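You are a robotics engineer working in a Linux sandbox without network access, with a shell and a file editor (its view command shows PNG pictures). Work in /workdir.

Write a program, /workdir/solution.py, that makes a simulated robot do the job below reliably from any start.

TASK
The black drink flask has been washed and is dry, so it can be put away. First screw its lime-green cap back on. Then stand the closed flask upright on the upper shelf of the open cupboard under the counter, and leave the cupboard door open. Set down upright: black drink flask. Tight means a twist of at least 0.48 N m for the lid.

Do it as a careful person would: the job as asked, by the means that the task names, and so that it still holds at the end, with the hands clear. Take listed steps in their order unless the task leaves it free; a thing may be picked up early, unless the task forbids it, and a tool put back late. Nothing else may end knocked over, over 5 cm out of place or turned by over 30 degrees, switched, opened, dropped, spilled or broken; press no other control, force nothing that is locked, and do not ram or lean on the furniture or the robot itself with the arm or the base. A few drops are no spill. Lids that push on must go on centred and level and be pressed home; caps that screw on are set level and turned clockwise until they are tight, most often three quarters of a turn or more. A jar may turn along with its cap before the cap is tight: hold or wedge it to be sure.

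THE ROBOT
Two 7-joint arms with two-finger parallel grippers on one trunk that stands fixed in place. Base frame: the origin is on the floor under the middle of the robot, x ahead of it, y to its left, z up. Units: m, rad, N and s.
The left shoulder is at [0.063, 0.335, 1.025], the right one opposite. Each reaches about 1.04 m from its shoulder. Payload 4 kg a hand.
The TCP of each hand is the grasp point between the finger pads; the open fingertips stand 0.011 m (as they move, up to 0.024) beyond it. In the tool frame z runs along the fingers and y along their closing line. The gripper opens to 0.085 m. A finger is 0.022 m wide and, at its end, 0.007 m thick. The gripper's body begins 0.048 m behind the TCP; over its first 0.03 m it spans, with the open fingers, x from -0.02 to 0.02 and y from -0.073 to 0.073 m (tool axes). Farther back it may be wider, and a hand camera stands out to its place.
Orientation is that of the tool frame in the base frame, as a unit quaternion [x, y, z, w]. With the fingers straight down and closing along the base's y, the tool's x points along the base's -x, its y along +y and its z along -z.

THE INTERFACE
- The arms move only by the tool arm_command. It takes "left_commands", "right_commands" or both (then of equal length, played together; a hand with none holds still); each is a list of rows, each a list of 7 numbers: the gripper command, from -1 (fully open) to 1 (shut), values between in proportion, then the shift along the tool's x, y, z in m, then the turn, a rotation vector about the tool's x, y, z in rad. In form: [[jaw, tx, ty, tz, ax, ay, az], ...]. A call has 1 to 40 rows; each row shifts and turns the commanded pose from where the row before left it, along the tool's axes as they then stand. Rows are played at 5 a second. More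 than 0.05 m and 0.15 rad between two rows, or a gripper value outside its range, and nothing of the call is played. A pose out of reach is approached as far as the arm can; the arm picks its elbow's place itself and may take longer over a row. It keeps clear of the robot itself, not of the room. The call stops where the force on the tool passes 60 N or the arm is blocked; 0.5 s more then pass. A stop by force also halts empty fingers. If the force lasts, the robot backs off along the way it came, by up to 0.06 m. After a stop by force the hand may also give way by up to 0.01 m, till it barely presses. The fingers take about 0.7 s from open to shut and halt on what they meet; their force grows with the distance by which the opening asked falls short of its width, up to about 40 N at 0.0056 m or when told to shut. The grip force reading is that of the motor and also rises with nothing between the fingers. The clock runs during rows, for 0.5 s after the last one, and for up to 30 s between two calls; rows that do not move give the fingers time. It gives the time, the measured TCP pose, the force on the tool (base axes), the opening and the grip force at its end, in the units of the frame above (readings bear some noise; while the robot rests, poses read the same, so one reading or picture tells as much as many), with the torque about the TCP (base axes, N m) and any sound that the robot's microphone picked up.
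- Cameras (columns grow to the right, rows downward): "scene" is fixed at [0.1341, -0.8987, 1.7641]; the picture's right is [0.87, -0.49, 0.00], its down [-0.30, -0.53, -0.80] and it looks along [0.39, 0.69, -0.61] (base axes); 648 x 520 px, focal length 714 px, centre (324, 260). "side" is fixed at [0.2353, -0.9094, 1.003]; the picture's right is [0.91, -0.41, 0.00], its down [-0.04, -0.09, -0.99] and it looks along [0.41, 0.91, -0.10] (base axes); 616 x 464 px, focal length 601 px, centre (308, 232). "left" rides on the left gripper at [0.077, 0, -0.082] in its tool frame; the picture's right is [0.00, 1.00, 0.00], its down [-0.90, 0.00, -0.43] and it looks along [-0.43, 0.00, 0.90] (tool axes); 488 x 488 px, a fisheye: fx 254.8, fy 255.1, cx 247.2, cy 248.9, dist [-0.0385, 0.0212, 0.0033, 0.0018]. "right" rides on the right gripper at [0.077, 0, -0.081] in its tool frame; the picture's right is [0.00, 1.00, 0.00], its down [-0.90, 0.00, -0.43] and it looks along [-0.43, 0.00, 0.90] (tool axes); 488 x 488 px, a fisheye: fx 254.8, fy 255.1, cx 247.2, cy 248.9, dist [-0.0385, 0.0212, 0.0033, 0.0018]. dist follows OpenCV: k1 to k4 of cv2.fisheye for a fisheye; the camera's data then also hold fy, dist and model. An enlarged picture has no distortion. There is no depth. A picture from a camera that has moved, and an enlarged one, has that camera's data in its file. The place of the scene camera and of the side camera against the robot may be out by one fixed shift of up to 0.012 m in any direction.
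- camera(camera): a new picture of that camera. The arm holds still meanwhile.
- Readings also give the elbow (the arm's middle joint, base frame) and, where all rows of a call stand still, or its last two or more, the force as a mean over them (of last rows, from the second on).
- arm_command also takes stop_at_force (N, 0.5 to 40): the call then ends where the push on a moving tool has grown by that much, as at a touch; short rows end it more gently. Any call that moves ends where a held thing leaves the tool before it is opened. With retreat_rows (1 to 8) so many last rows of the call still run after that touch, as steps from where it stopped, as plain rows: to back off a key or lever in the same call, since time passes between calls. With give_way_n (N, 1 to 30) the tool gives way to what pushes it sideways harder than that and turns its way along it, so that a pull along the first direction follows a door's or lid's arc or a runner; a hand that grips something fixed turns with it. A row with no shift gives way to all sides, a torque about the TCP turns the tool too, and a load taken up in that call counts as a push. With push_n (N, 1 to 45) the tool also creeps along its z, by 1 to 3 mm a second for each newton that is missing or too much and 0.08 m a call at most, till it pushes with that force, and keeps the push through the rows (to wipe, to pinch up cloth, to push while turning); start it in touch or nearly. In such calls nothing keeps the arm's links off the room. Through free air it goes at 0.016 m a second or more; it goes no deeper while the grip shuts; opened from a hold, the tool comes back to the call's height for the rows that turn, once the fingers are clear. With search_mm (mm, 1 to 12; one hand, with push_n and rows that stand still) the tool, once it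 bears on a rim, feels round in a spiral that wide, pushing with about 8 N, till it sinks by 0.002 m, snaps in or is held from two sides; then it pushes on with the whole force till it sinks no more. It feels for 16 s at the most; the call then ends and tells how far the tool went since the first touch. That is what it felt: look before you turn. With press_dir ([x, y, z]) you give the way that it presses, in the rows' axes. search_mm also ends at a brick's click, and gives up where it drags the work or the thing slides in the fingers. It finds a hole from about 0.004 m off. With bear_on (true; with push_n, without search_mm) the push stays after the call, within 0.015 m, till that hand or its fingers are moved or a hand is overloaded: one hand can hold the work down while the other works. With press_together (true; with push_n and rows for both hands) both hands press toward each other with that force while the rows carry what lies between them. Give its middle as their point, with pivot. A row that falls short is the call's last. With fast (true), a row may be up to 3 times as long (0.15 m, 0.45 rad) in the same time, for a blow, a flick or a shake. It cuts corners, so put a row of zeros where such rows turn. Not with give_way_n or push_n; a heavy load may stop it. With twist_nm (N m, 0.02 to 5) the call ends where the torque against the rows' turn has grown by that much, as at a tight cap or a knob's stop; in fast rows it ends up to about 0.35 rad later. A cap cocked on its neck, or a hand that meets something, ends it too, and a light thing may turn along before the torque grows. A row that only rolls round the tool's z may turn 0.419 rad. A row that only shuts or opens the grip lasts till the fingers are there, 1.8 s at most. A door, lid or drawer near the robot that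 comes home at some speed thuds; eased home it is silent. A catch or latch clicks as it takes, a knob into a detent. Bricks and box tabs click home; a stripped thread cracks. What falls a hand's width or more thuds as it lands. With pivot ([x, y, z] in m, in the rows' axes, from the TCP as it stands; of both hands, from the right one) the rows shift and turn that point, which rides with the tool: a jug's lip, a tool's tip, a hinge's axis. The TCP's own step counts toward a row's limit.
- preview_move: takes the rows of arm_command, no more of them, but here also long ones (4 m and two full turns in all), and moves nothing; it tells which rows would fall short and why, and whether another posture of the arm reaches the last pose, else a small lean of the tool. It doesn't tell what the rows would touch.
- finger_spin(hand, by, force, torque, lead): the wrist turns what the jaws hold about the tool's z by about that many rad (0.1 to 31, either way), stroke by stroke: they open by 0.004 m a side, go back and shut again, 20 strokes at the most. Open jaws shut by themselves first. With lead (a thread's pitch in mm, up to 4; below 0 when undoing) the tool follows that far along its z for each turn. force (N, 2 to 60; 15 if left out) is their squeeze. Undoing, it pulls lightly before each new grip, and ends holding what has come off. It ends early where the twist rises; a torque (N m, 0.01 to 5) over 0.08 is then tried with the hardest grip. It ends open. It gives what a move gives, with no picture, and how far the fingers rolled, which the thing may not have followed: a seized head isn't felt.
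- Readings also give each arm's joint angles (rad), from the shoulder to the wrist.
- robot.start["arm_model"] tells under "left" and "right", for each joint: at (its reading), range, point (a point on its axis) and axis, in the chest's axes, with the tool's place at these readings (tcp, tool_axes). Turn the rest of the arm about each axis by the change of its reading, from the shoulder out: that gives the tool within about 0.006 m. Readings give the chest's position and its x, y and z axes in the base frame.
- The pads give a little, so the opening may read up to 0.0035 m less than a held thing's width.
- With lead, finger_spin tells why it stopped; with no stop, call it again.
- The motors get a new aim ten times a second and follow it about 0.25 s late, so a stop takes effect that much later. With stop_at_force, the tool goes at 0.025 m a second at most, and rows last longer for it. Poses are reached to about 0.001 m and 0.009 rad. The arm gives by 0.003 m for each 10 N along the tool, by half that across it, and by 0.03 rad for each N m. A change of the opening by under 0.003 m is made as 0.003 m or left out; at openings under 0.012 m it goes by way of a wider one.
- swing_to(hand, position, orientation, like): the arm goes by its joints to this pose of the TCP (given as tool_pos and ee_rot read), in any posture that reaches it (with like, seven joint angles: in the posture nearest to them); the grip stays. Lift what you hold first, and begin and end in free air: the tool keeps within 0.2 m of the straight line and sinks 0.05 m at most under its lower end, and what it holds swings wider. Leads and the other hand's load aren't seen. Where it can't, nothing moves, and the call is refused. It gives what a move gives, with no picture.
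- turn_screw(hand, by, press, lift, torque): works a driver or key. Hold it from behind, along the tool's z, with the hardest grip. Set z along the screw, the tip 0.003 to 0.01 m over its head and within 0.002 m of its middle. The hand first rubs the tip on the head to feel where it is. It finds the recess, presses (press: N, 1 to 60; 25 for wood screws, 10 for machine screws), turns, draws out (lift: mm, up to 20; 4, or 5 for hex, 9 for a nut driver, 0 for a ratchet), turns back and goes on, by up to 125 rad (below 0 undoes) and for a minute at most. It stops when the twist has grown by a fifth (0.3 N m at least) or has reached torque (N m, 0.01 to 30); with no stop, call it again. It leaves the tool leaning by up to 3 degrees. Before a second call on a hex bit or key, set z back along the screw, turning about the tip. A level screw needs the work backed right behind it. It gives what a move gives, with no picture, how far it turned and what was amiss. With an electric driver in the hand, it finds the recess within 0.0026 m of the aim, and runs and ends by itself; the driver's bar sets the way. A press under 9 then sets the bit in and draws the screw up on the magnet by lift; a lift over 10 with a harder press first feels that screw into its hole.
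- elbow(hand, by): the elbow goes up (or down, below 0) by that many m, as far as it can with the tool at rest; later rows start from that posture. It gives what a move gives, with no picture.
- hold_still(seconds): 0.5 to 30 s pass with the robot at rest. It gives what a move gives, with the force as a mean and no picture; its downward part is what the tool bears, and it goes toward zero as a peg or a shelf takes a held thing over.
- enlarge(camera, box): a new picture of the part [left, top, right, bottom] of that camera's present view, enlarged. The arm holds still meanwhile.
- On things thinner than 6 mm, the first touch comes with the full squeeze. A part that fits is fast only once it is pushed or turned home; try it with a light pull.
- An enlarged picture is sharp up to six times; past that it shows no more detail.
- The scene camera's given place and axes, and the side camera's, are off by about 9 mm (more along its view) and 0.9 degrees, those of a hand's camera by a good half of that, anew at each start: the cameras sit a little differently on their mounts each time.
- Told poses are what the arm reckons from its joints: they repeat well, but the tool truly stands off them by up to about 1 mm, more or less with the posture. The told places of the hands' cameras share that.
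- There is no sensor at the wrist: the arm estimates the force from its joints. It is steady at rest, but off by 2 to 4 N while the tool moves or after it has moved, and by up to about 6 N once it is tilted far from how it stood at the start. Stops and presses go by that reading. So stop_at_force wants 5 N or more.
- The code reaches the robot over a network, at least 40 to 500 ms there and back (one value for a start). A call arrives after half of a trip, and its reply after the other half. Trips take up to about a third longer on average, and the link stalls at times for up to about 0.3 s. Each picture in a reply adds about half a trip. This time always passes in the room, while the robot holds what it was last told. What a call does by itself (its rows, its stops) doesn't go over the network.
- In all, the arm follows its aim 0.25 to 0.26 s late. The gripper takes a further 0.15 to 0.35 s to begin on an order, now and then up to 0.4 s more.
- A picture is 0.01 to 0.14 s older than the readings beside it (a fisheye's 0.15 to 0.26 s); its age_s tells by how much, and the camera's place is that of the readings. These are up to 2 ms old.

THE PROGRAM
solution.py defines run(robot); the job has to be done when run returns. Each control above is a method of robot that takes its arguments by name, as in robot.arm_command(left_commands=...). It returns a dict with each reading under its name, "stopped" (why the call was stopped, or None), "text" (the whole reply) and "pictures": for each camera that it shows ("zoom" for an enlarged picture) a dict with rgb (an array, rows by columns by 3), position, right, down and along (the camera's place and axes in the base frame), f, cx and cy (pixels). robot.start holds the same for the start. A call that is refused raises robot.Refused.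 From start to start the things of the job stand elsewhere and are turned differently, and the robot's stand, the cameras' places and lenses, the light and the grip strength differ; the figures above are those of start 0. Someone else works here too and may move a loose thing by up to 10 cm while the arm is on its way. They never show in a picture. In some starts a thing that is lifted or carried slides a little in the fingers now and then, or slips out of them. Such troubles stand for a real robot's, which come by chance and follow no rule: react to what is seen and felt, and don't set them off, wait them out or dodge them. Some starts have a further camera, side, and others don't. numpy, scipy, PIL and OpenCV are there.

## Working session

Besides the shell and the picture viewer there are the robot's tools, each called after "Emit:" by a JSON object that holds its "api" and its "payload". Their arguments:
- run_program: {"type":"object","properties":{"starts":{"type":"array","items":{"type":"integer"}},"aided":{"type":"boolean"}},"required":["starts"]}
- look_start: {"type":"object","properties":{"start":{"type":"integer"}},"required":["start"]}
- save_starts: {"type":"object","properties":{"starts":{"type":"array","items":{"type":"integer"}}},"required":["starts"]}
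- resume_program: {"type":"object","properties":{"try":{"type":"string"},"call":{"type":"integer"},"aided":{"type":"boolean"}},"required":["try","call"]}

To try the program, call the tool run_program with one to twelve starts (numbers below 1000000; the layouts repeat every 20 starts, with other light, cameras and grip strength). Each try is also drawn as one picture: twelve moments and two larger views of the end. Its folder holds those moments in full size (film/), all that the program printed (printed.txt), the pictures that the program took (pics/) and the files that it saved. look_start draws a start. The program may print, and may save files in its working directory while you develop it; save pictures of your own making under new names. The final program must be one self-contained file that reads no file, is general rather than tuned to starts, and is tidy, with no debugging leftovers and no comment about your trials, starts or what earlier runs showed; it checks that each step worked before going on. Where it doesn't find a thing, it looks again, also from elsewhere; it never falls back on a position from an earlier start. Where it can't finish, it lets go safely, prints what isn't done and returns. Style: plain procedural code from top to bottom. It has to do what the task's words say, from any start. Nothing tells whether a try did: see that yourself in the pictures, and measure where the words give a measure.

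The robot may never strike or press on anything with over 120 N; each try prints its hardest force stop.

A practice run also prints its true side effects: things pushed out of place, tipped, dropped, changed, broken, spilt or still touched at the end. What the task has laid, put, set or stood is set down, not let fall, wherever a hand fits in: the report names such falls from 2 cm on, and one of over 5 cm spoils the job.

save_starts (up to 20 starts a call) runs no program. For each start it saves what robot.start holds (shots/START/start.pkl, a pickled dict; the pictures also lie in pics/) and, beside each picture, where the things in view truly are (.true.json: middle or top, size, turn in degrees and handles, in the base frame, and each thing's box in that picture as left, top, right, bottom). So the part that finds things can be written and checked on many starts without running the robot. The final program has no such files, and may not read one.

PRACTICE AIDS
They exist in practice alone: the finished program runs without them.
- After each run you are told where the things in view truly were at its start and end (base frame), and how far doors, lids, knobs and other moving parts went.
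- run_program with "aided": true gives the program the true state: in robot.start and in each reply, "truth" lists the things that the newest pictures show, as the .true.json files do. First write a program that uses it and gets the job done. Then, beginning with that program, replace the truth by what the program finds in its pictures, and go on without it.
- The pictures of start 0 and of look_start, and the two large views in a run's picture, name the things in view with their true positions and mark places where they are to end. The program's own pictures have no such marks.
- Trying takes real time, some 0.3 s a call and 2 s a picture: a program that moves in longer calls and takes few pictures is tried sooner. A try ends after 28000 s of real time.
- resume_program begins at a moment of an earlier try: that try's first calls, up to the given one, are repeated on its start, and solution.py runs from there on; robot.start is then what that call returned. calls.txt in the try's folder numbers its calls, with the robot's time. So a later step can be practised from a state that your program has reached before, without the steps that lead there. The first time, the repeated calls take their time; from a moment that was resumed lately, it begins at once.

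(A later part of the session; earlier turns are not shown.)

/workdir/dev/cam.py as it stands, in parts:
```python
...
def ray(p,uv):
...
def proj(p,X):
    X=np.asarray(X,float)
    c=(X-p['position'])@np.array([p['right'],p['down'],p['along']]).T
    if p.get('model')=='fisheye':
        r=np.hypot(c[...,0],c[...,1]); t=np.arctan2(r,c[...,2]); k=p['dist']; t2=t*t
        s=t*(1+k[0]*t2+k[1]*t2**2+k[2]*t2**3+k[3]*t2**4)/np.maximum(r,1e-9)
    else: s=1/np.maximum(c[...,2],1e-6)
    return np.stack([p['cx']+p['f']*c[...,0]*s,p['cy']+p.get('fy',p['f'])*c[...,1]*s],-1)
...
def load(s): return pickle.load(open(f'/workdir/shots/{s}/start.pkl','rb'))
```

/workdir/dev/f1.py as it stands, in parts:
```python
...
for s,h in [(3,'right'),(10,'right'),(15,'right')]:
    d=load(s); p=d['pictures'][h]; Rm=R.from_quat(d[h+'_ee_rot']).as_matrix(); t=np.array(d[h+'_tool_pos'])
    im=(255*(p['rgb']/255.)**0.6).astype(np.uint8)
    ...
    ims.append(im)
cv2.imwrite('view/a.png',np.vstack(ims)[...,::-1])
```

Emit:
{"api": "run_program", "payload": {"starts": [0,1,2,3,4,5,6,7,8,9]}}

```text
start 0: the program ran to its end; ended at 34 s after 14 calls; force stops 0; side effects: none; picture: runs/004_start0/film.png
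truly, at the start (base frame, m): black drink bottle middle [0.783, 0.076, 0.866], turned 146.0 degrees
truly, at the end (base frame, m): black drink bottle middle [0.783, 0.076, 0.866], turned 146.0 degrees; lid middle [0.73, -0.05, 0.761], turned -90.0 degrees; paper cup middle [0.839, 0.029, 0.5], turned -90.0 degrees; right counter cupboard door middle [0.423, -0.405, 0.434], turned to 105.0 degrees (shut 0.0, open 108.0); red-label pastry middle [0.895, -0.145, 0.762], turned -78.0 degrees; mooncake middle [0.814, 0.198, 0.46], turned -90.0 degrees; orange date cake pack middle [0.9, -0.24, 0.763], turned -10.0 degrees; mooncake middle [0.912, 0.0, 0.766], turned -82.0 degrees; hand brush middle [0.819, -0.107, 0.207], turned -90.0 degrees; left counter cupboard door middle [0.651, 0.317, 0.434], turned to 0.0 degrees (shut 0.0, open 108.0)
truly, parts that move: right counter cupboard door turns from 0 (shut) to 108 (open) degrees: 105 at the start, 105 to 105 on the way, 105 at the end; left counter cupboard door turns from 0 (shut) to 108 (open) degrees: 0 at the start, 0 to 0 on the way, 0 at the end
[-1.552, 1.192, -1.37, 1.85, -0.408, 0.648, 1.813]
[1.417, 0.054, 0.778, 2.129, 0.965, 0.504, -1.41]
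[0.716, 2.023, -0.454, 1.216, 2.293, 1.969, -2.981] [0.3509, -0.0862, 0.843] [0.5408, -0.1002, 0.5602]

start 1: the program ran to its end; ended at 28 s after 14 calls; force stops 0; side effects: none; picture: runs/004_start1/film.png
truly, at the start (base frame, m): black drink bottle middle [0.659, 0.153, 0.866], turned 132.0 degrees
truly, at the end (base frame, m): black drink bottle middle [0.659, 0.153, 0.866], turned 132.0 degrees; top counter cupboard shelf top [0.939, 0.093, 0.444], turned -90.0 degrees; paper cup middle [0.805, -0.107, 0.5], turned -90.0 degrees; lid middle [0.73, -0.05, 0.761], turned -90.0 degrees; right counter cupboard door middle [0.423, -0.405, 0.434], turned to 105.0 degrees (shut 0.0, open 108.0); red-label pastry middle [0.895, -0.145, 0.762], turned -78.0 degrees; mooncake middle [0.814, 0.198, 0.46], turned -90.0 degrees; orange date cake pack middle [0.9, -0.24, 0.763], turned -10.0 degrees; mooncake middle [0.912, 0.0, 0.766], turned -82.0 degrees; hand brush middle [0.819, -0.107, 0.207], turned -90.0 degrees; left counter cupboard door middle [0.651, 0.317, 0.434], turned to 0.0 degrees (shut 0.0, open 108.0)
truly, parts that move: right counter cupboard door turns from 0 (shut) to 108 (open) degrees: 105 at the start, 105 to 105 on the way, 105 at the end; left counter cupboard door turns from 0 (shut) to 108 (open) degrees: 0 at the start, 0 to 0 on the way, 0 at the end
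[-1.553, 1.197, -1.374, 1.847, -0.398, 0.649, 1.803]
[1.445, 0.056, 0.812, 2.126, 0.949, 0.503, -1.389]
[0.714, 2.023, -0.461, 1.215, 2.293, 1.97, -2.978] [0.3512, -0.086, 0.8429] [0.54, -0.0998, 0.56]

start 2: the program ran to its end; ended at 31 s after 14 calls; force stops 0; side effects: none; picture: runs/004_start2/film.png
truly, at the start (base frame, m): black drink bottle middle [0.7, 0.157, 0.866], turned -142.0 degrees
truly, at the end (base frame, m): black drink bottle middle [0.7, 0.157, 0.866], turned -142.0 degrees; top counter cupboard shelf top [0.939, 0.143, 0.444], turned -90.0 degrees; lid middle [0.73, 0.0, 0.761], turned -90.0 degrees; paper cup middle [0.839, -0.113, 0.5], turned -90.0 degrees; right counter cupboard door middle [0.423, -0.355, 0.434], turned to 105.0 degrees (shut 0.0, open 108.0); red-label pastry middle [0.895, -0.095, 0.762], turned -78.0 degrees; orange date cake pack middle [0.9, -0.19, 0.763], turned -10.0 degrees; hand brush middle [0.819, -0.057, 0.207], turned -90.0 degrees
truly, parts that move: right counter cupboard door turns from 0 (shut) to 108 (open) degrees: 105 at the start, 105 to 105 on the way, 105 at the end
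[-1.552, 1.189, -1.365, 1.852, -0.421, 0.649, 1.831]
[1.333, 0.051, 0.691, 2.128, 0.97, 0.508, -1.414]
[0.716, 2.025, -0.459, 1.215, 2.295, 1.972, -2.976] [0.3498, -0.0858, 0.8431] [0.54, -0.0992, 0.5605]

start 3: the program ran to its end; ended at 29 s after 14 calls; force stops 0; side effects: none; picture: runs/004_start3/film.png
truly, at the start (base frame, m): black drink bottle middle [0.622, 0.244, 0.866], turned 104.0 degrees
truly, at the end (base frame, m): black drink bottle middle [0.622, 0.244, 0.866], turned 104.0 degrees; top counter cupboard shelf top [0.939, 0.093, 0.444], turned -90.0 degrees; paper cup middle [0.801, -0.107, 0.5], turned -90.0 degrees; lid middle [0.73, -0.05, 0.761], turned -90.0 degrees; right counter cupboard door middle [0.423, -0.405, 0.434], turned to 105.0 degrees (shut 0.0, open 108.0); red-label pastry middle [0.895, -0.145, 0.762], turned -78.0 degrees; mooncake middle [0.814, 0.198, 0.46], turned -90.0 degrees; orange date cake pack middle [0.9, -0.24, 0.763], turned -10.0 degrees; mooncake middle [0.912, 0.0, 0.766], turned -82.0 degrees; hand brush middle [0.819, -0.107, 0.207], turned -90.0 degrees; left counter cupboard door middle [0.651, 0.317, 0.434], turned to 0.0 degrees (shut 0.0, open 108.0)
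truly, parts that move: right counter cupboard door turns from 0 (shut) to 108 (open) degrees: 105 at the start, 105 to 105 on the way, 105 at the end; left counter cupboard door turns from 0 (shut) to 108 (open) degrees: 0 at the start, 0 to 0 on the way, 0 at the end
[-1.552, 1.197, -1.37, 1.85, -0.407, 0.649, 1.806]
[1.429, 0.054, 0.799, 2.122, 0.934, 0.503, -1.375]
[0.717, 2.025, -0.456, 1.213, 2.29, 1.967, -2.976] [0.3499, -0.0851, 0.8429] [0.5399, -0.0997, 0.559]

start 4: the program ran to its end; ended at 36 s after 14 calls; force stops 0; side effects: none; picture: runs/004_start4/film.png
truly, at the start (base frame, m): black drink bottle middle [0.665, 0.287, 0.866], turned 139.0 degrees
truly, at the end (base frame, m): black drink bottle middle [0.665, 0.287, 0.866], turned 139.0 degrees; lid middle [0.73, -0.05, 0.761], turned -90.0 degrees; right counter cupboard door middle [0.423, -0.405, 0.434], turned to 105.0 degrees (shut 0.0, open 108.0); paper cup middle [0.839, 0.085, 0.5], turned -90.0 degrees; red-label pastry middle [0.895, -0.145, 0.762], turned -78.0 degrees; mooncake middle [0.814, 0.198, 0.46], turned -90.0 degrees; orange date cake pack middle [0.9, -0.24, 0.763], turned -10.0 degrees; mooncake middle [0.912, 0.0, 0.766], turned -82.0 degrees; hand brush middle [0.819, -0.107, 0.207], turned -90.0 degrees; left counter cupboard door middle [0.651, 0.317, 0.434], turned to 0.0 degrees (shut 0.0, open 108.0)
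truly, parts that move: right counter cupboard door turns from 0 (shut) to 108 (open) degrees: 105 at the start, 105 to 105 on the way, 105 at the end; left counter cupboard door turns from 0 (shut) to 108 (open) degrees: 0 at the start, 0 to 0 on the way, 0 at the end
[-1.55, 1.201, -1.372, 1.845, -0.398, 0.653, 1.808]
[1.415, 0.054, 0.782, 2.124, 0.944, 0.506, -1.382]
[0.714, 2.023, -0.459, 1.218, 2.297, 1.969, -2.978] [0.3511, -0.086, 0.8439] [0.54, -0.0996, 0.56]

start 5: the program ran to its end; ended at 37 s after 14 calls; force stops 0; side effects: none; picture: runs/004_start5/film.png
truly, at the start (base frame, m): black drink bottle middle [0.8, 0.257, 0.866], turned 41.0 degrees
truly, at the end (base frame, m): black drink bottle middle [0.8, 0.257, 0.866], turned 41.0 degrees; right counter cupboard door middle [0.473, -0.355, 0.434], turned to 105.0 degrees (shut 0.0, open 108.0); lid middle [0.78, 0.0, 0.761], turned -90.0 degrees; paper cup middle [0.889, 0.115, 0.5], turned -90.0 degrees
truly, parts that move: right counter cupboard door turns from 0 (shut) to 108 (open) degrees: 105 at the start, 105 to 105 on the way, 105 at the end
[-1.548, 1.203, -1.372, 1.841, -0.4, 0.656, 1.812]
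[1.386, 0.052, 0.749, 2.124, 0.955, 0.508, -1.396]
[0.716, 2.019, -0.461, 1.218, 2.288, 1.967, -2.972] [0.3511, -0.0849, 0.8448] [0.5399, -0.0997, 0.5603]

start 6: the program ran to its end; ended at 29 s after 14 calls; force stops 0; side effects: none; picture: runs/004_start6/film.png
truly, at the start (base frame, m): black drink bottle middle [0.76, 0.007, 0.866], turned 52.0 degrees
truly, at the end (base frame, m): black drink bottle middle [0.76, 0.007, 0.866], turned 52.0 degrees; top counter cupboard shelf top [0.939, 0.043, 0.444], turned -90.0 degrees; lid middle [0.73, -0.1, 0.761], turned -90.0 degrees; paper cup middle [0.839, -0.26, 0.5], turned -90.0 degrees; mooncake middle [0.814, 0.148, 0.46], turned -90.0 degrees; right counter cupboard door middle [0.423, -0.455, 0.434], turned to 105.0 degrees (shut 0.0, open 108.0); left counter cupboard door middle [0.651, 0.267, 0.434], turned to 0.0 degrees (shut 0.0, open 108.0); red-label pastry middle [0.895, -0.195, 0.762], turned -78.0 degrees; mooncake middle [0.912, -0.05, 0.766], turned -82.0 degrees; hand brush middle [0.819, -0.157, 0.207], turned -90.0 degrees; mooncake middle [0.814, 0.243, 0.46], turned -90.0 degrees
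truly, parts that move: right counter cupboard door turns from 0 (shut) to 108 (open) degrees: 105 at the start, 105 to 105 on the way, 105 at the end; left counter cupboard door turns from 0 (shut) to 108 (open) degrees: 0 at the start, 0 to 0 on the way, 0 at the end
[-1.552, 1.194, -1.367, 1.852, -0.415, 0.648, 1.822]
[1.517, 0.056, 0.892, 2.131, 0.949, 0.492, -1.386]
[0.714, 2.021, -0.459, 1.22, 2.293, 1.97, -2.976] [0.351, -0.086, 0.844] [0.5401, -0.0992, 0.5609]

start 7: the program ran to its end; ended at 36 s after 14 calls; force stops 0; side effects: none; picture: runs/004_start7/film.png
truly, at the start (base frame, m): black drink bottle middle [0.721, 0.153, 0.866], turned 122.0 degrees; lid middle [0.73, -0.15, 0.761], turned -90.0 degrees
truly, at the end (base frame, m): black drink bottle middle [0.721, 0.153, 0.866], turned 122.0 degrees; top counter cupboard shelf top [0.939, -0.007, 0.444], turned -90.0 degrees; paper cup middle [0.728, -0.207, 0.5], turned -90.0 degrees; lid middle [0.73, -0.15, 0.761], turned -90.0 degrees; mooncake middle [0.814, 0.098, 0.46], turned -90.0 degrees; left counter cupboard door middle [0.651, 0.217, 0.434], turned to 0.0 degrees (shut 0.0, open 108.0); mooncake middle [0.814, 0.193, 0.46], turned -90.0 degrees; mooncake middle [0.912, -0.1, 0.766], turned -82.0 degrees; mooncake middle [0.904, 0.098, 0.46], turned -90.0 degrees; red-label pastry middle [0.895, -0.245, 0.762], turned -78.0 degrees; right counter cupboard door middle [0.423, -0.505, 0.434], turned to 105.0 degrees (shut 0.0, open 108.0); reserve mooncake tray middle [0.859, 0.193, 0.469], turned -90.0 degrees
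truly, parts that move: right counter cupboard door turns from 0 (shut) to 108 (open) degrees: 105 at the start, 105 to 105 on the way, 105 at the end; left counter cupboard door turns from 0 (shut) to 108 (open) degrees: 0 at the start, 0 to 0 on the way, 0 at the end
[-1.55, 1.201, -1.372, 1.85, -0.403, 0.644, 1.815]
[1.368, 0.052, 0.728, 2.128, 0.969, 0.508, -1.415]
[0.717, 2.023, -0.452, 1.216, 2.288, 1.967, -2.976] [0.35, -0.0851, 0.8431] [0.5398, -0.1005, 0.5597]

start 8: the program ran to its end; ended at 29 s after 14 calls; force stops 0; side effects: none; picture: runs/004_start8/film.png
truly, at the start (base frame, m): black drink bottle middle [0.637, 0.005, 0.866], turned -57.0 degrees; top counter cupboard shelf top [0.939, 0.093, 0.444], turned -90.0 degrees
truly, at the end (base frame, m): black drink bottle middle [0.637, 0.005, 0.866], turned -57.0 degrees; top counter cupboard shelf top [0.939, 0.093, 0.444], turned -90.0 degrees; lid middle [0.73, -0.05, 0.761], turned -90.0 degrees; paper cup middle [0.839, -0.246, 0.5], turned -90.0 degrees; right counter cupboard door middle [0.423, -0.405, 0.434], turned to 105.0 degrees (shut 0.0, open 108.0); red-label pastry middle [0.895, -0.145, 0.762], turned -78.0 degrees; mooncake middle [0.814, 0.198, 0.46], turned -90.0 degrees; orange date cake pack middle [0.9, -0.24, 0.763], turned -10.0 degrees; mooncake middle [0.912, 0.0, 0.766], turned -82.0 degrees; hand brush middle [0.819, -0.107, 0.207], turned -90.0 degrees; left counter cupboard door middle [0.651, 0.317, 0.434], turned to 0.0 degrees (shut 0.0, open 108.0)
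truly, parts that move: right counter cupboard door turns from 0 (shut) to 108 (open) degrees: 105 at the start, 105 to 105 on the way, 105 at the end; left counter cupboard door turns from 0 (shut) to 108 (open) degrees: 0 at the start, 0 to 0 on the way, 0 at the end
[-1.548, 1.185, -1.36, 1.847, -0.422, 0.656, 1.829]
[1.339, 0.051, 0.702, 2.128, 0.967, 0.503, -1.408]
[0.71, 2.023, -0.461, 1.222, 2.297, 1.97, -2.972] [0.352, -0.0871, 0.8429] [0.5394, -0.1008, 0.5593]

start 9: the program ran to its end; ended at 29 s after 14 calls; force stops 0; side effects: none; picture: runs/004_start9/film.png
truly, at the start (base frame, m): black drink bottle middle [0.662, 0.147, 0.866], turned -7.0 degrees
truly, at the end (base frame, m): black drink bottle middle [0.662, 0.147, 0.866], turned -7.0 degrees; top counter cupboard shelf top [0.989, 0.043, 0.444], turned -90.0 degrees; lid middle [0.78, -0.1, 0.761], turned -90.0 degrees; right counter cupboard door middle [0.473, -0.455, 0.434], turned to 105.0 degrees (shut 0.0, open 108.0); left counter cupboard door middle [0.701, 0.267, 0.434], turned to 0.0 degrees (shut 0.0, open 108.0)
truly, parts that move: right counter cupboard door turns from 0 (shut) to 108 (open) degrees: 105 at the start, 105 to 105 on the way, 105 at the end; left counter cupboard door turns from 0 (shut) to 108 (open) degrees: 0 at the start, 0 to 0 on the way, 0 at the end
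[-1.55, 1.197, -1.37, 1.85, -0.41, 0.648, 1.819]
[1.442, 0.058, 0.81, 2.121, 0.935, 0.506, -1.374]
[0.716, 2.025, -0.459, 1.213, 2.293, 1.97, -2.974] [0.35, -0.0859, 0.8428] [0.5397, -0.0996, 0.56]
```

```bash
cd /workdir; cat > dev/v1.py <<'E'
import sys; sys.path.insert(0,'dev')
from cam import *
import glob
P=pickle.load(open('runs/004_start0/P.pkl','rb'))
a=[p['rgb'] for p in P[2:]]+[pickle.load(open('runs/004_start0/P.pkl'.replace('004_start0',n),'rb'))[7]['rgb'] for n in ['004_start7','004_start9','004_start6','004_start2','004_start5']]
cv2.imwrite('view/a.png',np.vstack([np.hstack(a[i*4:i*4+4]) for i in range(3)])[...,::-1])
E
python3 dev/v1.py
```

```text
(no output)
```

View /workdir/view/a.png

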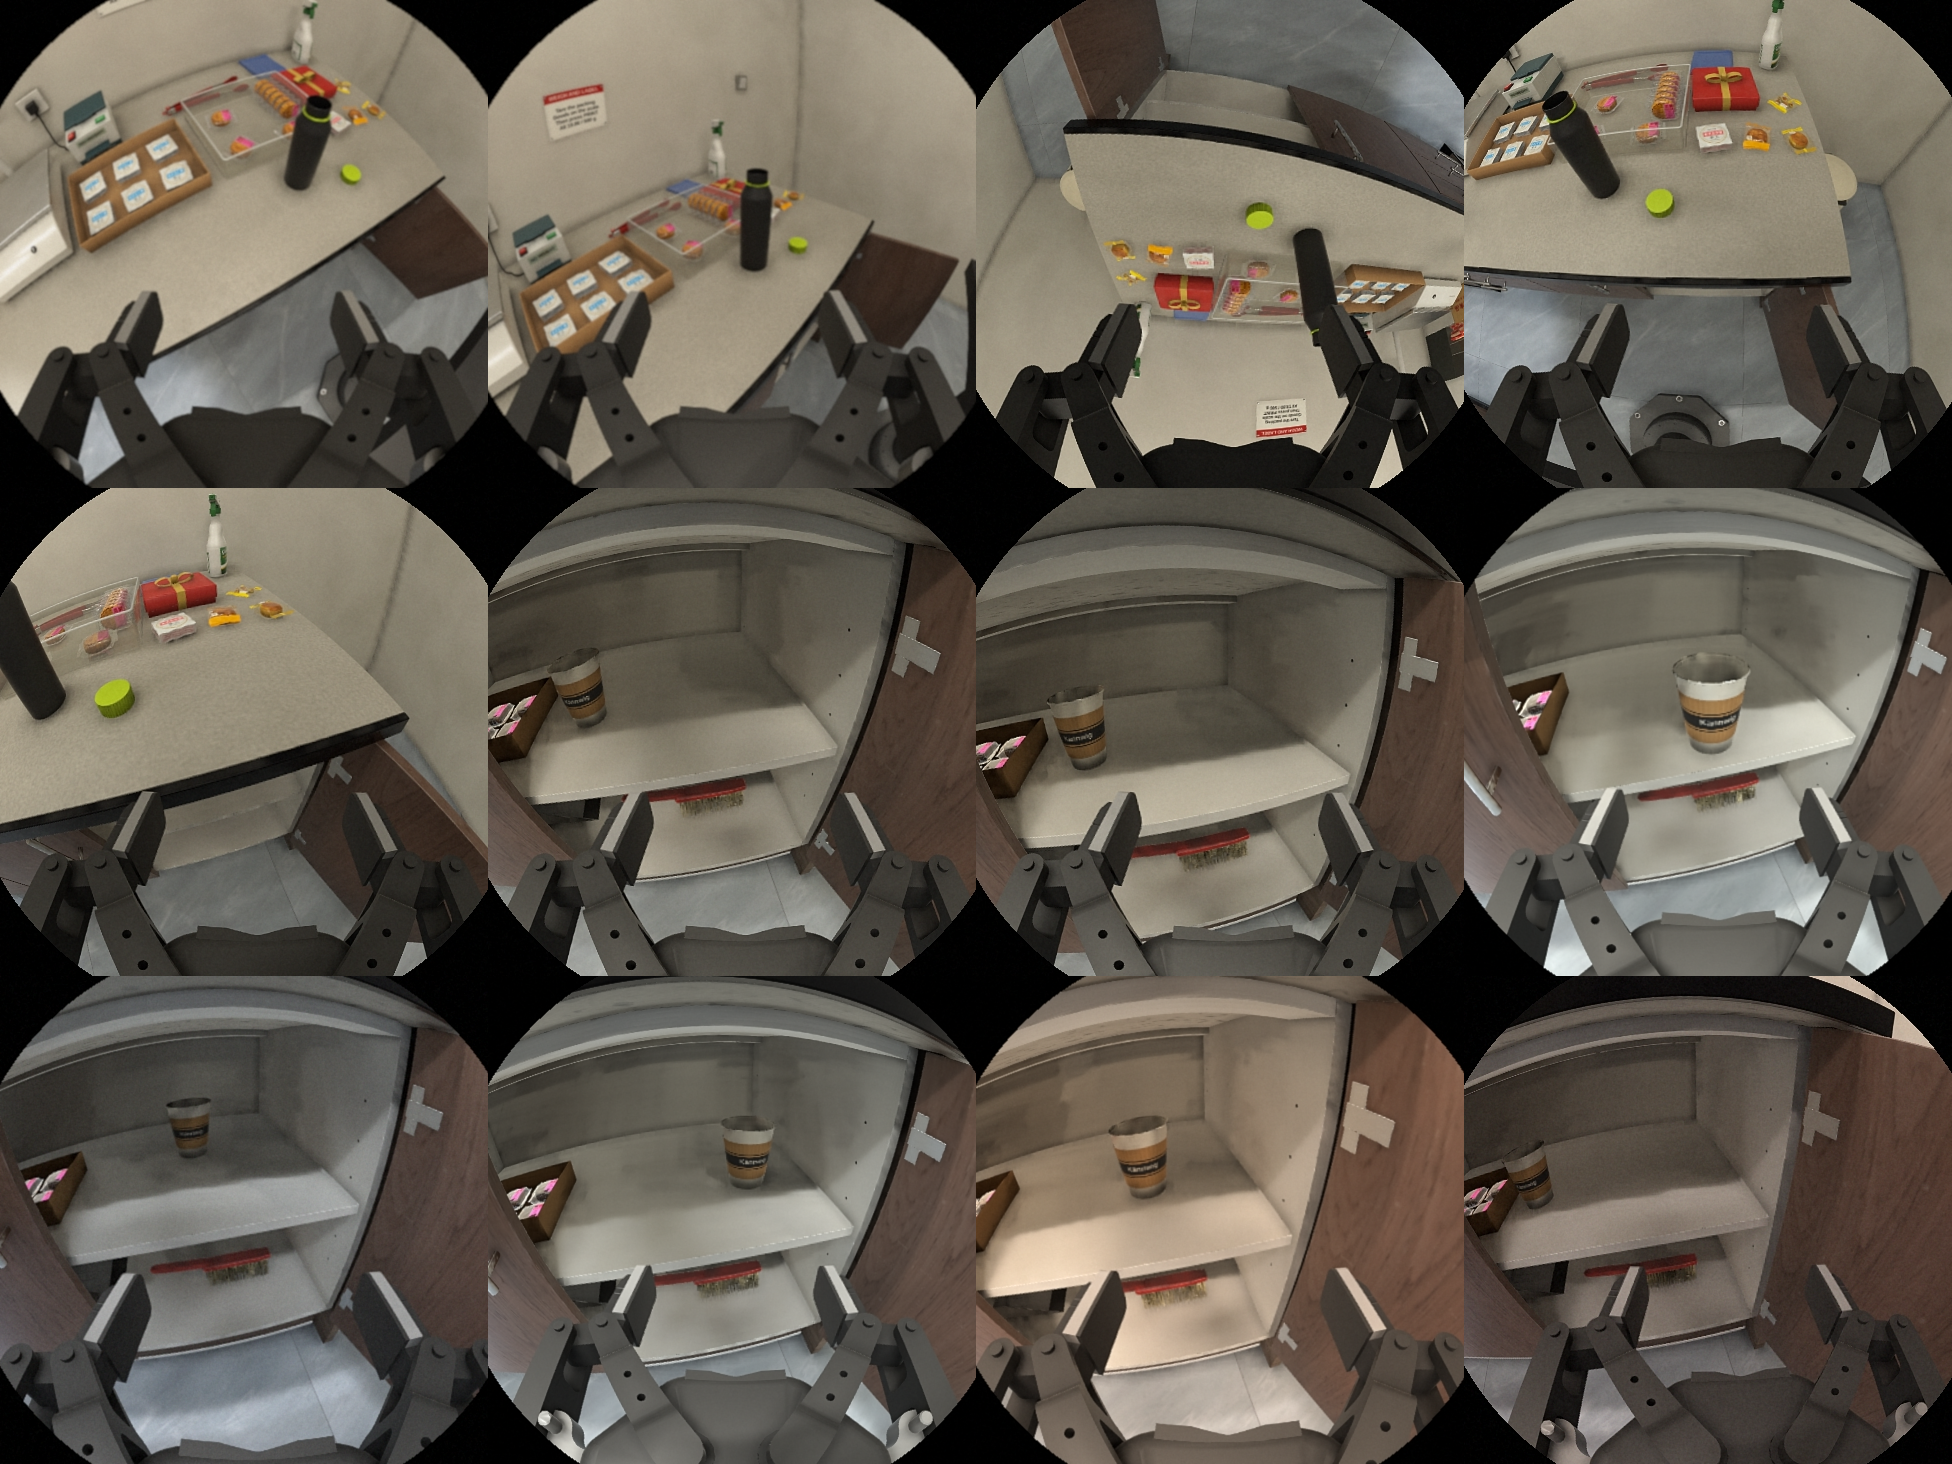

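```bash
cd /workdir; cat > dev/ba.py <<'E'
import sys; sys.path.insert(0,'dev')
from cam import *
import glob, itertools
from scipy.spatial.transform import Rotation as R
from scipy.optimize import least_squares
np.set_printoptions(precision=1,suppress=True,linewidth=160)
def axes(p): return np.array([p['right'],p['down'],p['along']])
def corr(p,m):
    q=dict(p); A=axes(p); q['position']=p['position']+m[:3]@A
    q['right'],q['down'],q['along']=R.from_rotvec(m[3:]).as_matrix().T@A
    return q
sift=cv2.SIFT_create(contrastThreshold=0.015)
def feats(p):
    g=cv2.cvtColor(cv2.resize(p['rgb'],None,fx=2,fy=2,interpolation=cv2.INTER_CUBIC),cv2.COLOR_RGB2GRAY)
    k,d=sift.detectAndCompute(g,None); uv=(np.array([x.pt for x in k])-0.25+0.5)/2-0.5
    return uv,d
def solve(P,off=0.5):
    F=[feats(p) for p in P]; pairs=[]
    for i,j in itertools.combinations(range(len(P)),2):
        ms=[m for m,n in cv2.BFMatcher().knnMatch(F[i][1],F[j][1],k=2) if m.distance<0.75*n.distance]
        a=F[i][0][[m.queryIdx for m in ms]]+off; b=F[j][0][[m.trainIdx for m in ms]]+off
        ok=np.linalg.norm(a-b,axis=1)>4
        if ok.sum()>5: pairs.append((i,j,a[ok],b[ok]))
    def res(m):
        Q=[corr(p,m) for p in P]; o=[]
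        for i,j,a,b in pairs:
            ra,rb=ray(Q[i],a),ray(Q[j],b); t=Q[j]['position']-Q[i]['position']
            na,nb=np.cross(t,ra),np.cross(t,rb)
            o.append((na*rb).sum(1)/np.sqrt((na**2).sum(1)+(nb**2).sum(1))*255)
        return np.concatenate(o)
    m=np.zeros(6)
    for sc in [6,2,0.7,0.4]:
        m=least_squares(lambda m:np.r_[res(m),m/[.01,.01,.01,.02,.02,.02]*.3],m,loss='cauchy',f_scale=sc,x_scale=0.01).x
    r=res(m); return m,(abs(r)<1).sum(),np.std(r[abs(r)<1])
if __name__=='__main__':
  out={}
  for s in range(10):
    P=pickle.load(open(f'runs/004_start{s}/P.pkl','rb'))
    for h in ('left','right'):
        Q=[p for p in P if p['hand']==h]
        if s==0: print([np.round(p['rot'].T@(p['position']-p['tcp'])*1000,1) for p in Q])
        m,n,sd=solve(Q); out[s,h]=m
        print(s,h,m[:3]*1000,np.degrees(m[3:]),n,'%.2f'%sd)
  pickle.dump(out,open('dev/ba.pkl','wb'))
E
python3 dev/ba.py
```

```text
[array([ 76.3,   1.4, -81.8]), array([ 76.9,  -0.9, -81.9]), array([ 77.3,  -1.5, -82.3])]
0 left [-7.6 -8.5 34.9] [-0.  -0.3 -0.9] 61 0.37
[array([ 76.5,  -0.8, -81.8]), array([ 76.6,  -0.4, -81.8]), array([ 78. ,   0.6, -81.6]), array([ 77.7,   0.8, -81.2]), array([ 78.1,   0.9, -79.5]), array([ 77.9,   0.4, -80.4])]
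0 right [-2.3 -2.8  8.2] [ 0.1 -0.7 -0.5] 336 0.37
1 left [ -2.9  -3.2 -16.8] [0.7 0.5 0.3] 136 0.44
1 right [ 1.5 -3.2  0.1] [-0.  -0.1 -0. ] 375 0.42
2 left [52.1 24.3 44.7] [ 1.3 -2.7  1. ] 40 0.48
2 right [-0.9  5.3 21.9] [0.2 0.6 0.8] 400 0.39
3 left [ 2.5 -0.9 30.5] [0.1 0.5 0.6] 86 0.39
3 right [3.  2.1 6.4] [-0.6 -0.  -0.2] 304 0.46
4 left [ 5.2 -5.1  1.3] [-0.6 -0.9 -0.6] 72 0.41
4 right [-0.9 -3.5  7.1] [-0.2  0.4  0.3] 380 0.37
5 left [  3.5  -1.1 -16.7] [ 0.3 -0.2  0. ] 79 0.38
5 right [-10.6   1.1 -16.2] [-0.4  0.2  0.3] 199 0.44
6 left [ 85.2  24.2 174.4] [-1.1 -0.7 -3.3] 51 0.44
6 right [ -0.2  -1.5 -12.9] [-0.1  0.3 -0.6] 303 0.45
7 left [ 6.9  1.8 -7.4] [ 0.1 -0.1 -0.4] 92 0.39
7 right [-3.6 -2.7 -2.4] [0.5 0.5 0.1] 399 0.42
8 left [ 6.8 -2.2 64.7] [-0.7 -0.5 -0.5] 114 0.38
8 right [-8.7  0.1 -2.7] [-1.1 -0.6  0.8] 218 0.46
9 left [-15.1  -5.5  85.5] [ 0.1 -0.1 -1. ] 74 0.42
9 right [-4.   0.8 17.9] [0.2 0.1 0.2] 379 0.45
```

```bash
cd /workdir; cat > dev/fcal.py <<'E'
import sys; sys.path.insert(0,'dev')
from ba import *
from scipy.ndimage import map_coordinates, gaussian_filter
from scipy.optimize import minimize
def outline(X=0.011,Z=0.011,Y=0.0425,X2=0.011):
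    pts=[];out=[]
    for sg in (-1,1):
        for y in np.linspace(0.002,0.005,4): pts.append([X2-0.0005,sg*(Y+y),Z-0.0005]); out.append([0,0,1])
        for x in np.linspace(-0.007,0.007,8): pts.append([x,sg*Y,Z]); out.append([0,-sg*.7,.7])
        for z in np.linspace(-0.02,0.006,10): pts.append([-X,sg*Y,z]); out.append([0,-sg,0])
    return np.array(pts),np.array(out)
def toolcam(p):
    q=dict(p); q['position']=p['rot'].T@(p['position']-p['tcp'])
    for k in ('right','down','along'): q[k]=p['rot'].T@p[k]
    return q
def fit(p,g,m0=None,**k):
    pts,out=outline(**k); c=toolcam(p)
    def score(T,sm,d):
        X=pts[None]-(T@axes(c))[:,None]
        a=proj(c,X+out*d)-.5; b=proj(c,X-out*d)-.5
        return np.minimum(map_coordinates(sm,[a[...,1],a[...,0]],order=1)-map_coordinates(sm,[b[...,1],b[...,0]],order=1),2.0).mean(1)
    G=np.stack(np.meshgrid(np.arange(-.02,.0201,.001),np.arange(-.02,.0201,.001),np.arange(-.035,.035,.002),indexing='ij'),-1).reshape(-1,3)
    sm=gaussian_filter(g,1.0); s=score(G,sm,0.001); t=G[np.argmax(s)]
    sm=gaussian_filter(g,0.6)
    r=minimize(lambda t:-score(t[None]/1000,sm,0.0005)[0],t*1000,method='Nelder-Mead',options=dict(initial_simplex=t*1000+np.r_[np.zeros((1,3)),np.eye(3)]))
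    return r.x,-r.fun
if __name__=='__main__':
  B=pickle.load(open('dev/ba.pkl','rb'))
  for s in range(10):
    P=[p for p in pickle.load(open(f'runs/004_start{s}/P.pkl','rb')) if p['hand']=='right']
    m=B[s,'right']
    o=[]
    for p in P[:3]:
        g=p['rgb'].astype(float).mean(2); g=g/np.percentile(g,90)
        o.append(fit(p,g))
    print(s,'BA',m[:3]*1000,np.degrees(m[3:]),*['%s %.2f'%x for x in o])
E
time python3 dev/fcal.py
```

```text
0 BA [-2.3 -2.8  8.2] [ 0.1 -0.7 -0.5] [-3.1 -2.1  8.3] 0.31 [-2.7 -3.2  7.2] 0.32 [  5.5 -11.8 -21. ] 0.18
1 BA [ 1.5 -3.2  0.1] [-0.  -0.1 -0. ] [0.1 2.3 9.3] 0.44 [0.  2.4 8.7] 0.40 [20.  10.2 13. ] 0.19
2 BA [-0.9  5.3 21.9] [0.2 0.6 0.8] [ 0.3  3.6 17.9] 0.34 [ 0.8  3.7 18. ] 0.35 [-1.1  4.2 18.4] 0.19
3 BA [3.  2.1 6.4] [-0.6 -0.  -0.2] [1.7 3.9 7.6] 0.42 [2.  4.1 7.2] 0.40 [19.1 12.8 12.7] 0.17
4 BA [-0.9 -3.5  7.1] [-0.2  0.4  0.3] [-0.8 -4.6  6.8] 0.41 [-0.6 -4.   6.7] 0.41 [16.6  7.1 -5.5] 0.20
5 BA [-10.6   1.1 -16.2] [-0.4  0.2  0.3] [-10.2  -0.   -9.9] 0.42 [ -9.8   0.1 -10.8] 0.41 [ -9.    1.6 -10.1] 0.17
6 BA [ -0.2  -1.5 -12.9] [-0.1  0.3 -0.6] [ 0.2 -0.5 -9.5] 0.36 [ 0.2 -0.5 -8.4] 0.28 [-10.5  12.   22.6] 0.19
7 BA [-3.6 -2.7 -2.4] [0.5 0.5 0.1] [-2.3 -2.2  2.9] 0.39 [-2.1 -2.2  2.7] 0.33 [-9.9 10.3 23. ] 0.21
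8 BA [-8.7  0.1 -2.7] [-1.1 -0.6  0.8] [-8.5  5.5 -1.2] 0.29 [-7.5  5.8 -1.5] 0.28 [-15.1  13.1  27.6] 0.18
9 BA [-4.   0.8 17.9] [0.2 0.1 0.2] [-2.5  3.7 23.2] 0.45 [-2.6  3.5 23.6] 0.39 [ 5.6 -4.8  4.3] 0.19
real	0m14.722s
user	0m12.499s
sys	0m2.297s
```

```bash
cd /workdir; cat > dev/v2.py <<'E'
import sys; sys.path.insert(0,'dev')
from fcal import *
def elev(p,x,y0=-0.45,y1=0.2,z0=0.40,z1=0.78,res=0.001):
    zs=np.arange(z1,z0,-res); ys=np.arange(y1,y0,-res)
    X=np.stack(np.broadcast_arrays(x,ys[None,:],zs[:,None]),-1)
    uv=(proj(p,X)-.5).astype(np.float32)
    im=cv2.remap(p['rgb'],uv[...,0],uv[...,1],cv2.INTER_LINEAR); im=(255*(im/255.)**.7).astype(np.uint8)
    for z in np.arange(0.40,0.78,0.02):
        r=int((z1-z)/res); cv2.line(im,(300,r),(330,r),(255,0,0),1); cv2.putText(im,'%.2f'%z,(332,r+4),0,0.4,(255,0,0),1)
    for y in np.arange(-0.4,0.2,0.05):
        c=int((y1-y)/res); cv2.line(im,(c,200),(c,215),(255,255,0),1); cv2.putText(im,'%.2f'%y,(c-15,198),0,0.35,(255,255,0),1)
    return im
rows=[]
for s in (0,3):
    P=[p for p in pickle.load(open(f'runs/004_start{s}/P.pkl','rb')) if p['hand']=='right']
    g=P[0]['rgb'].astype(float).mean(2); t,_=fit(P[0],g/np.percentile(g,90))
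    m=np.r_[t/1000,0,0,0]
    rows.append(np.hstack([elev(corr(P[i],m),0.66) for i in (4,5)]))
cv2.imwrite('view/a.png',np.vstack(rows)[...,::-1])
# flask profile from side camera
d=load(3); p=d['pictures']['side']; c=np.array([0.622,0.244,0]); v=c-p['position']; v[2]=0; v/=np.linalg.norm(v); u=np.array([v[1],-v[0],0])
zs=np.arange(1.0,0.74,-0.00033); us=np.arange(-.06,.06,0.00033)
X=c+us[None,:,None]*u+zs[:,None,None]*np.array([0,0,1.]); uv=(proj(p,X)-.5).astype(np.float32)
im=cv2.remap(p['rgb'],uv[...,0],uv[...,1],cv2.INTER_CUBIC)
for z in np.arange(0.75,1.0,0.01): r=int((1-z)/0.00033); cv2.putText(im,'-%.2f'%z,(0,r+4),0,0.4,(255,0,0),1)
A=np.vstack(rows); im=cv2.resize(im,(int(im.shape[1]*A.shape[0]/im.shape[0]),A.shape[0]))
cv2.imwrite('view/a.png',np.hstack([A,im])[...,::-1])
E
python3 dev/v2.py
```

```text
(no output)
```

View /workdir/view/a.png

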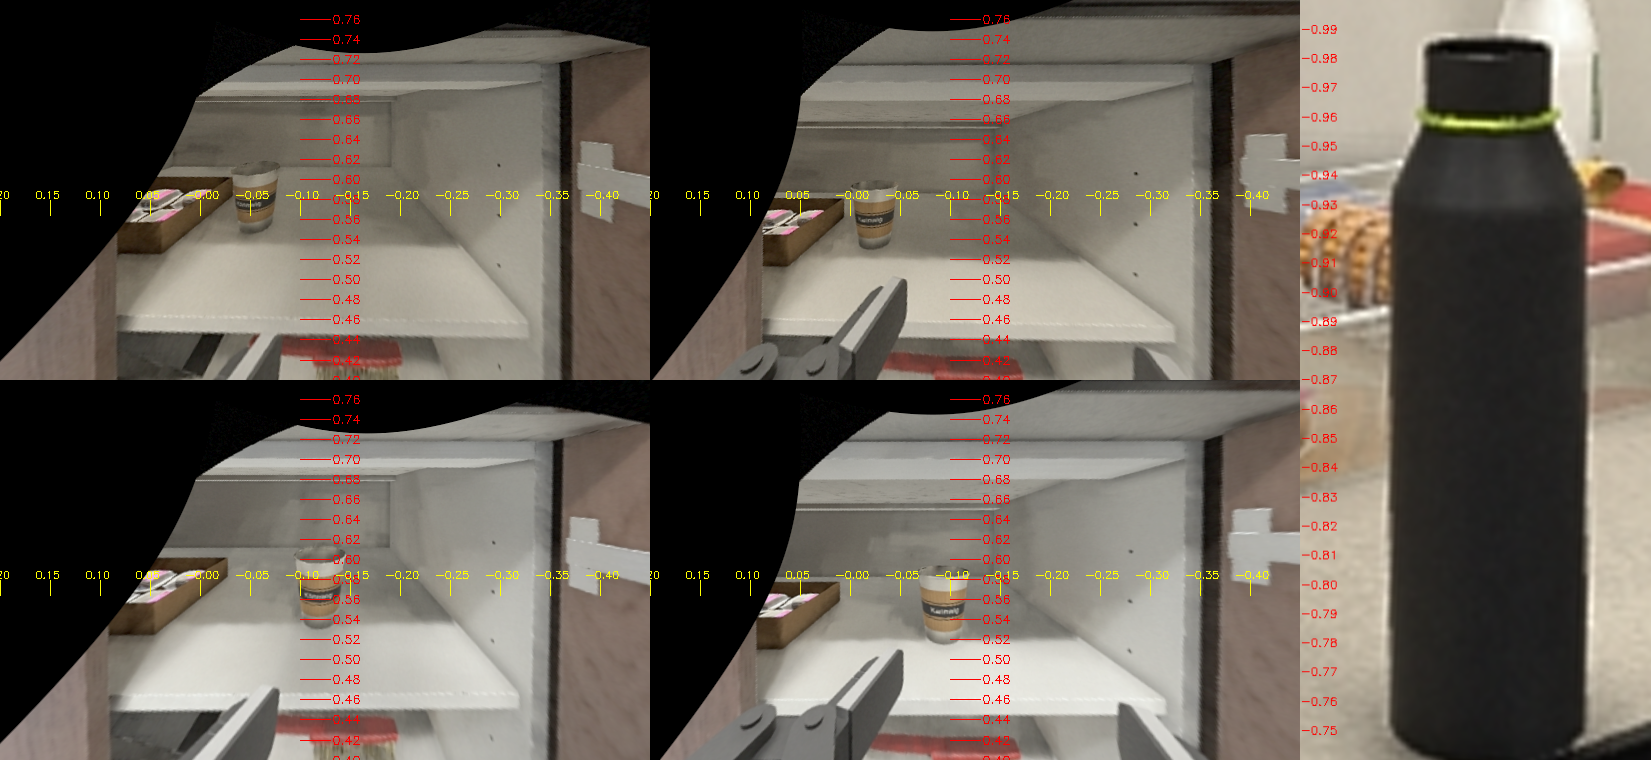

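```bash
cd /workdir; cat > dev/lime.py <<'E'
import sys; sys.path.insert(0,'dev')
from cam import *
np.set_printoptions(precision=2,suppress=True,linewidth=160)
ims=[]
for s in [2,5,10,13,16,3]:
    p=load(s)['pictures']['right']; rgb=p['rgb'].astype(np.float32)
    mx,mn=rgb.max(2),rgb.min(2)
    grey=(mx-mn<0.3*mx)&(mx>np.percentile(mx,60))
    w=np.median(rgb[grey],0); 
    b=rgb/w
    hsv=cv2.cvtColor(b,cv2.COLOR_RGB2HSV)
    H=hsv[...,0]; sat=(hsv[...,1]>0.4)&(hsv[...,2]>0.15)
    print(s,w,np.histogram(H[sat],bins=np.arange(40,100,4))[0])
    m=sat&(H>62)&(H<95)
    o=p['rgb'].copy(); o[m]=[255,0,255]
    ims.append(cv2.resize(o[260:440,130:440],None,fx=2,fy=2,interpolation=cv2.INTER_NEAREST))
cv2.imwrite('view/a.png',np.vstack([np.hstack(ims[:3]),np.hstack(ims[3:])])[...,::-1])
print(np.arange(40,100,4))
E
python3 dev/lime.py
```

```text
2 [217. 195. 172.] [123  97 108  76  34  26  30 395   0   0   0   1   1   1]
5 [171. 157. 145.] [140  44  27  42   5   0  23 226   0   0   0   0   0   0]
10 [189. 198. 200.] [ 65  76  23  33   1 178  41  67  13   0   0   0   0   0]
13 [191. 206. 206.] [145  75  26  30   0   0 166  81  11   0   0   0   0   0]
16 [143. 144. 137.] [160  33  59  19   0   0   1 289   6   0   0   0   0   1]
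3 [188. 187. 178.] [118 112  31  26  22   9 220 183  16   1   0   0   0   0]
[40 44 48 52 56 60 64 68 72 76 80 84 88 92 96]
```

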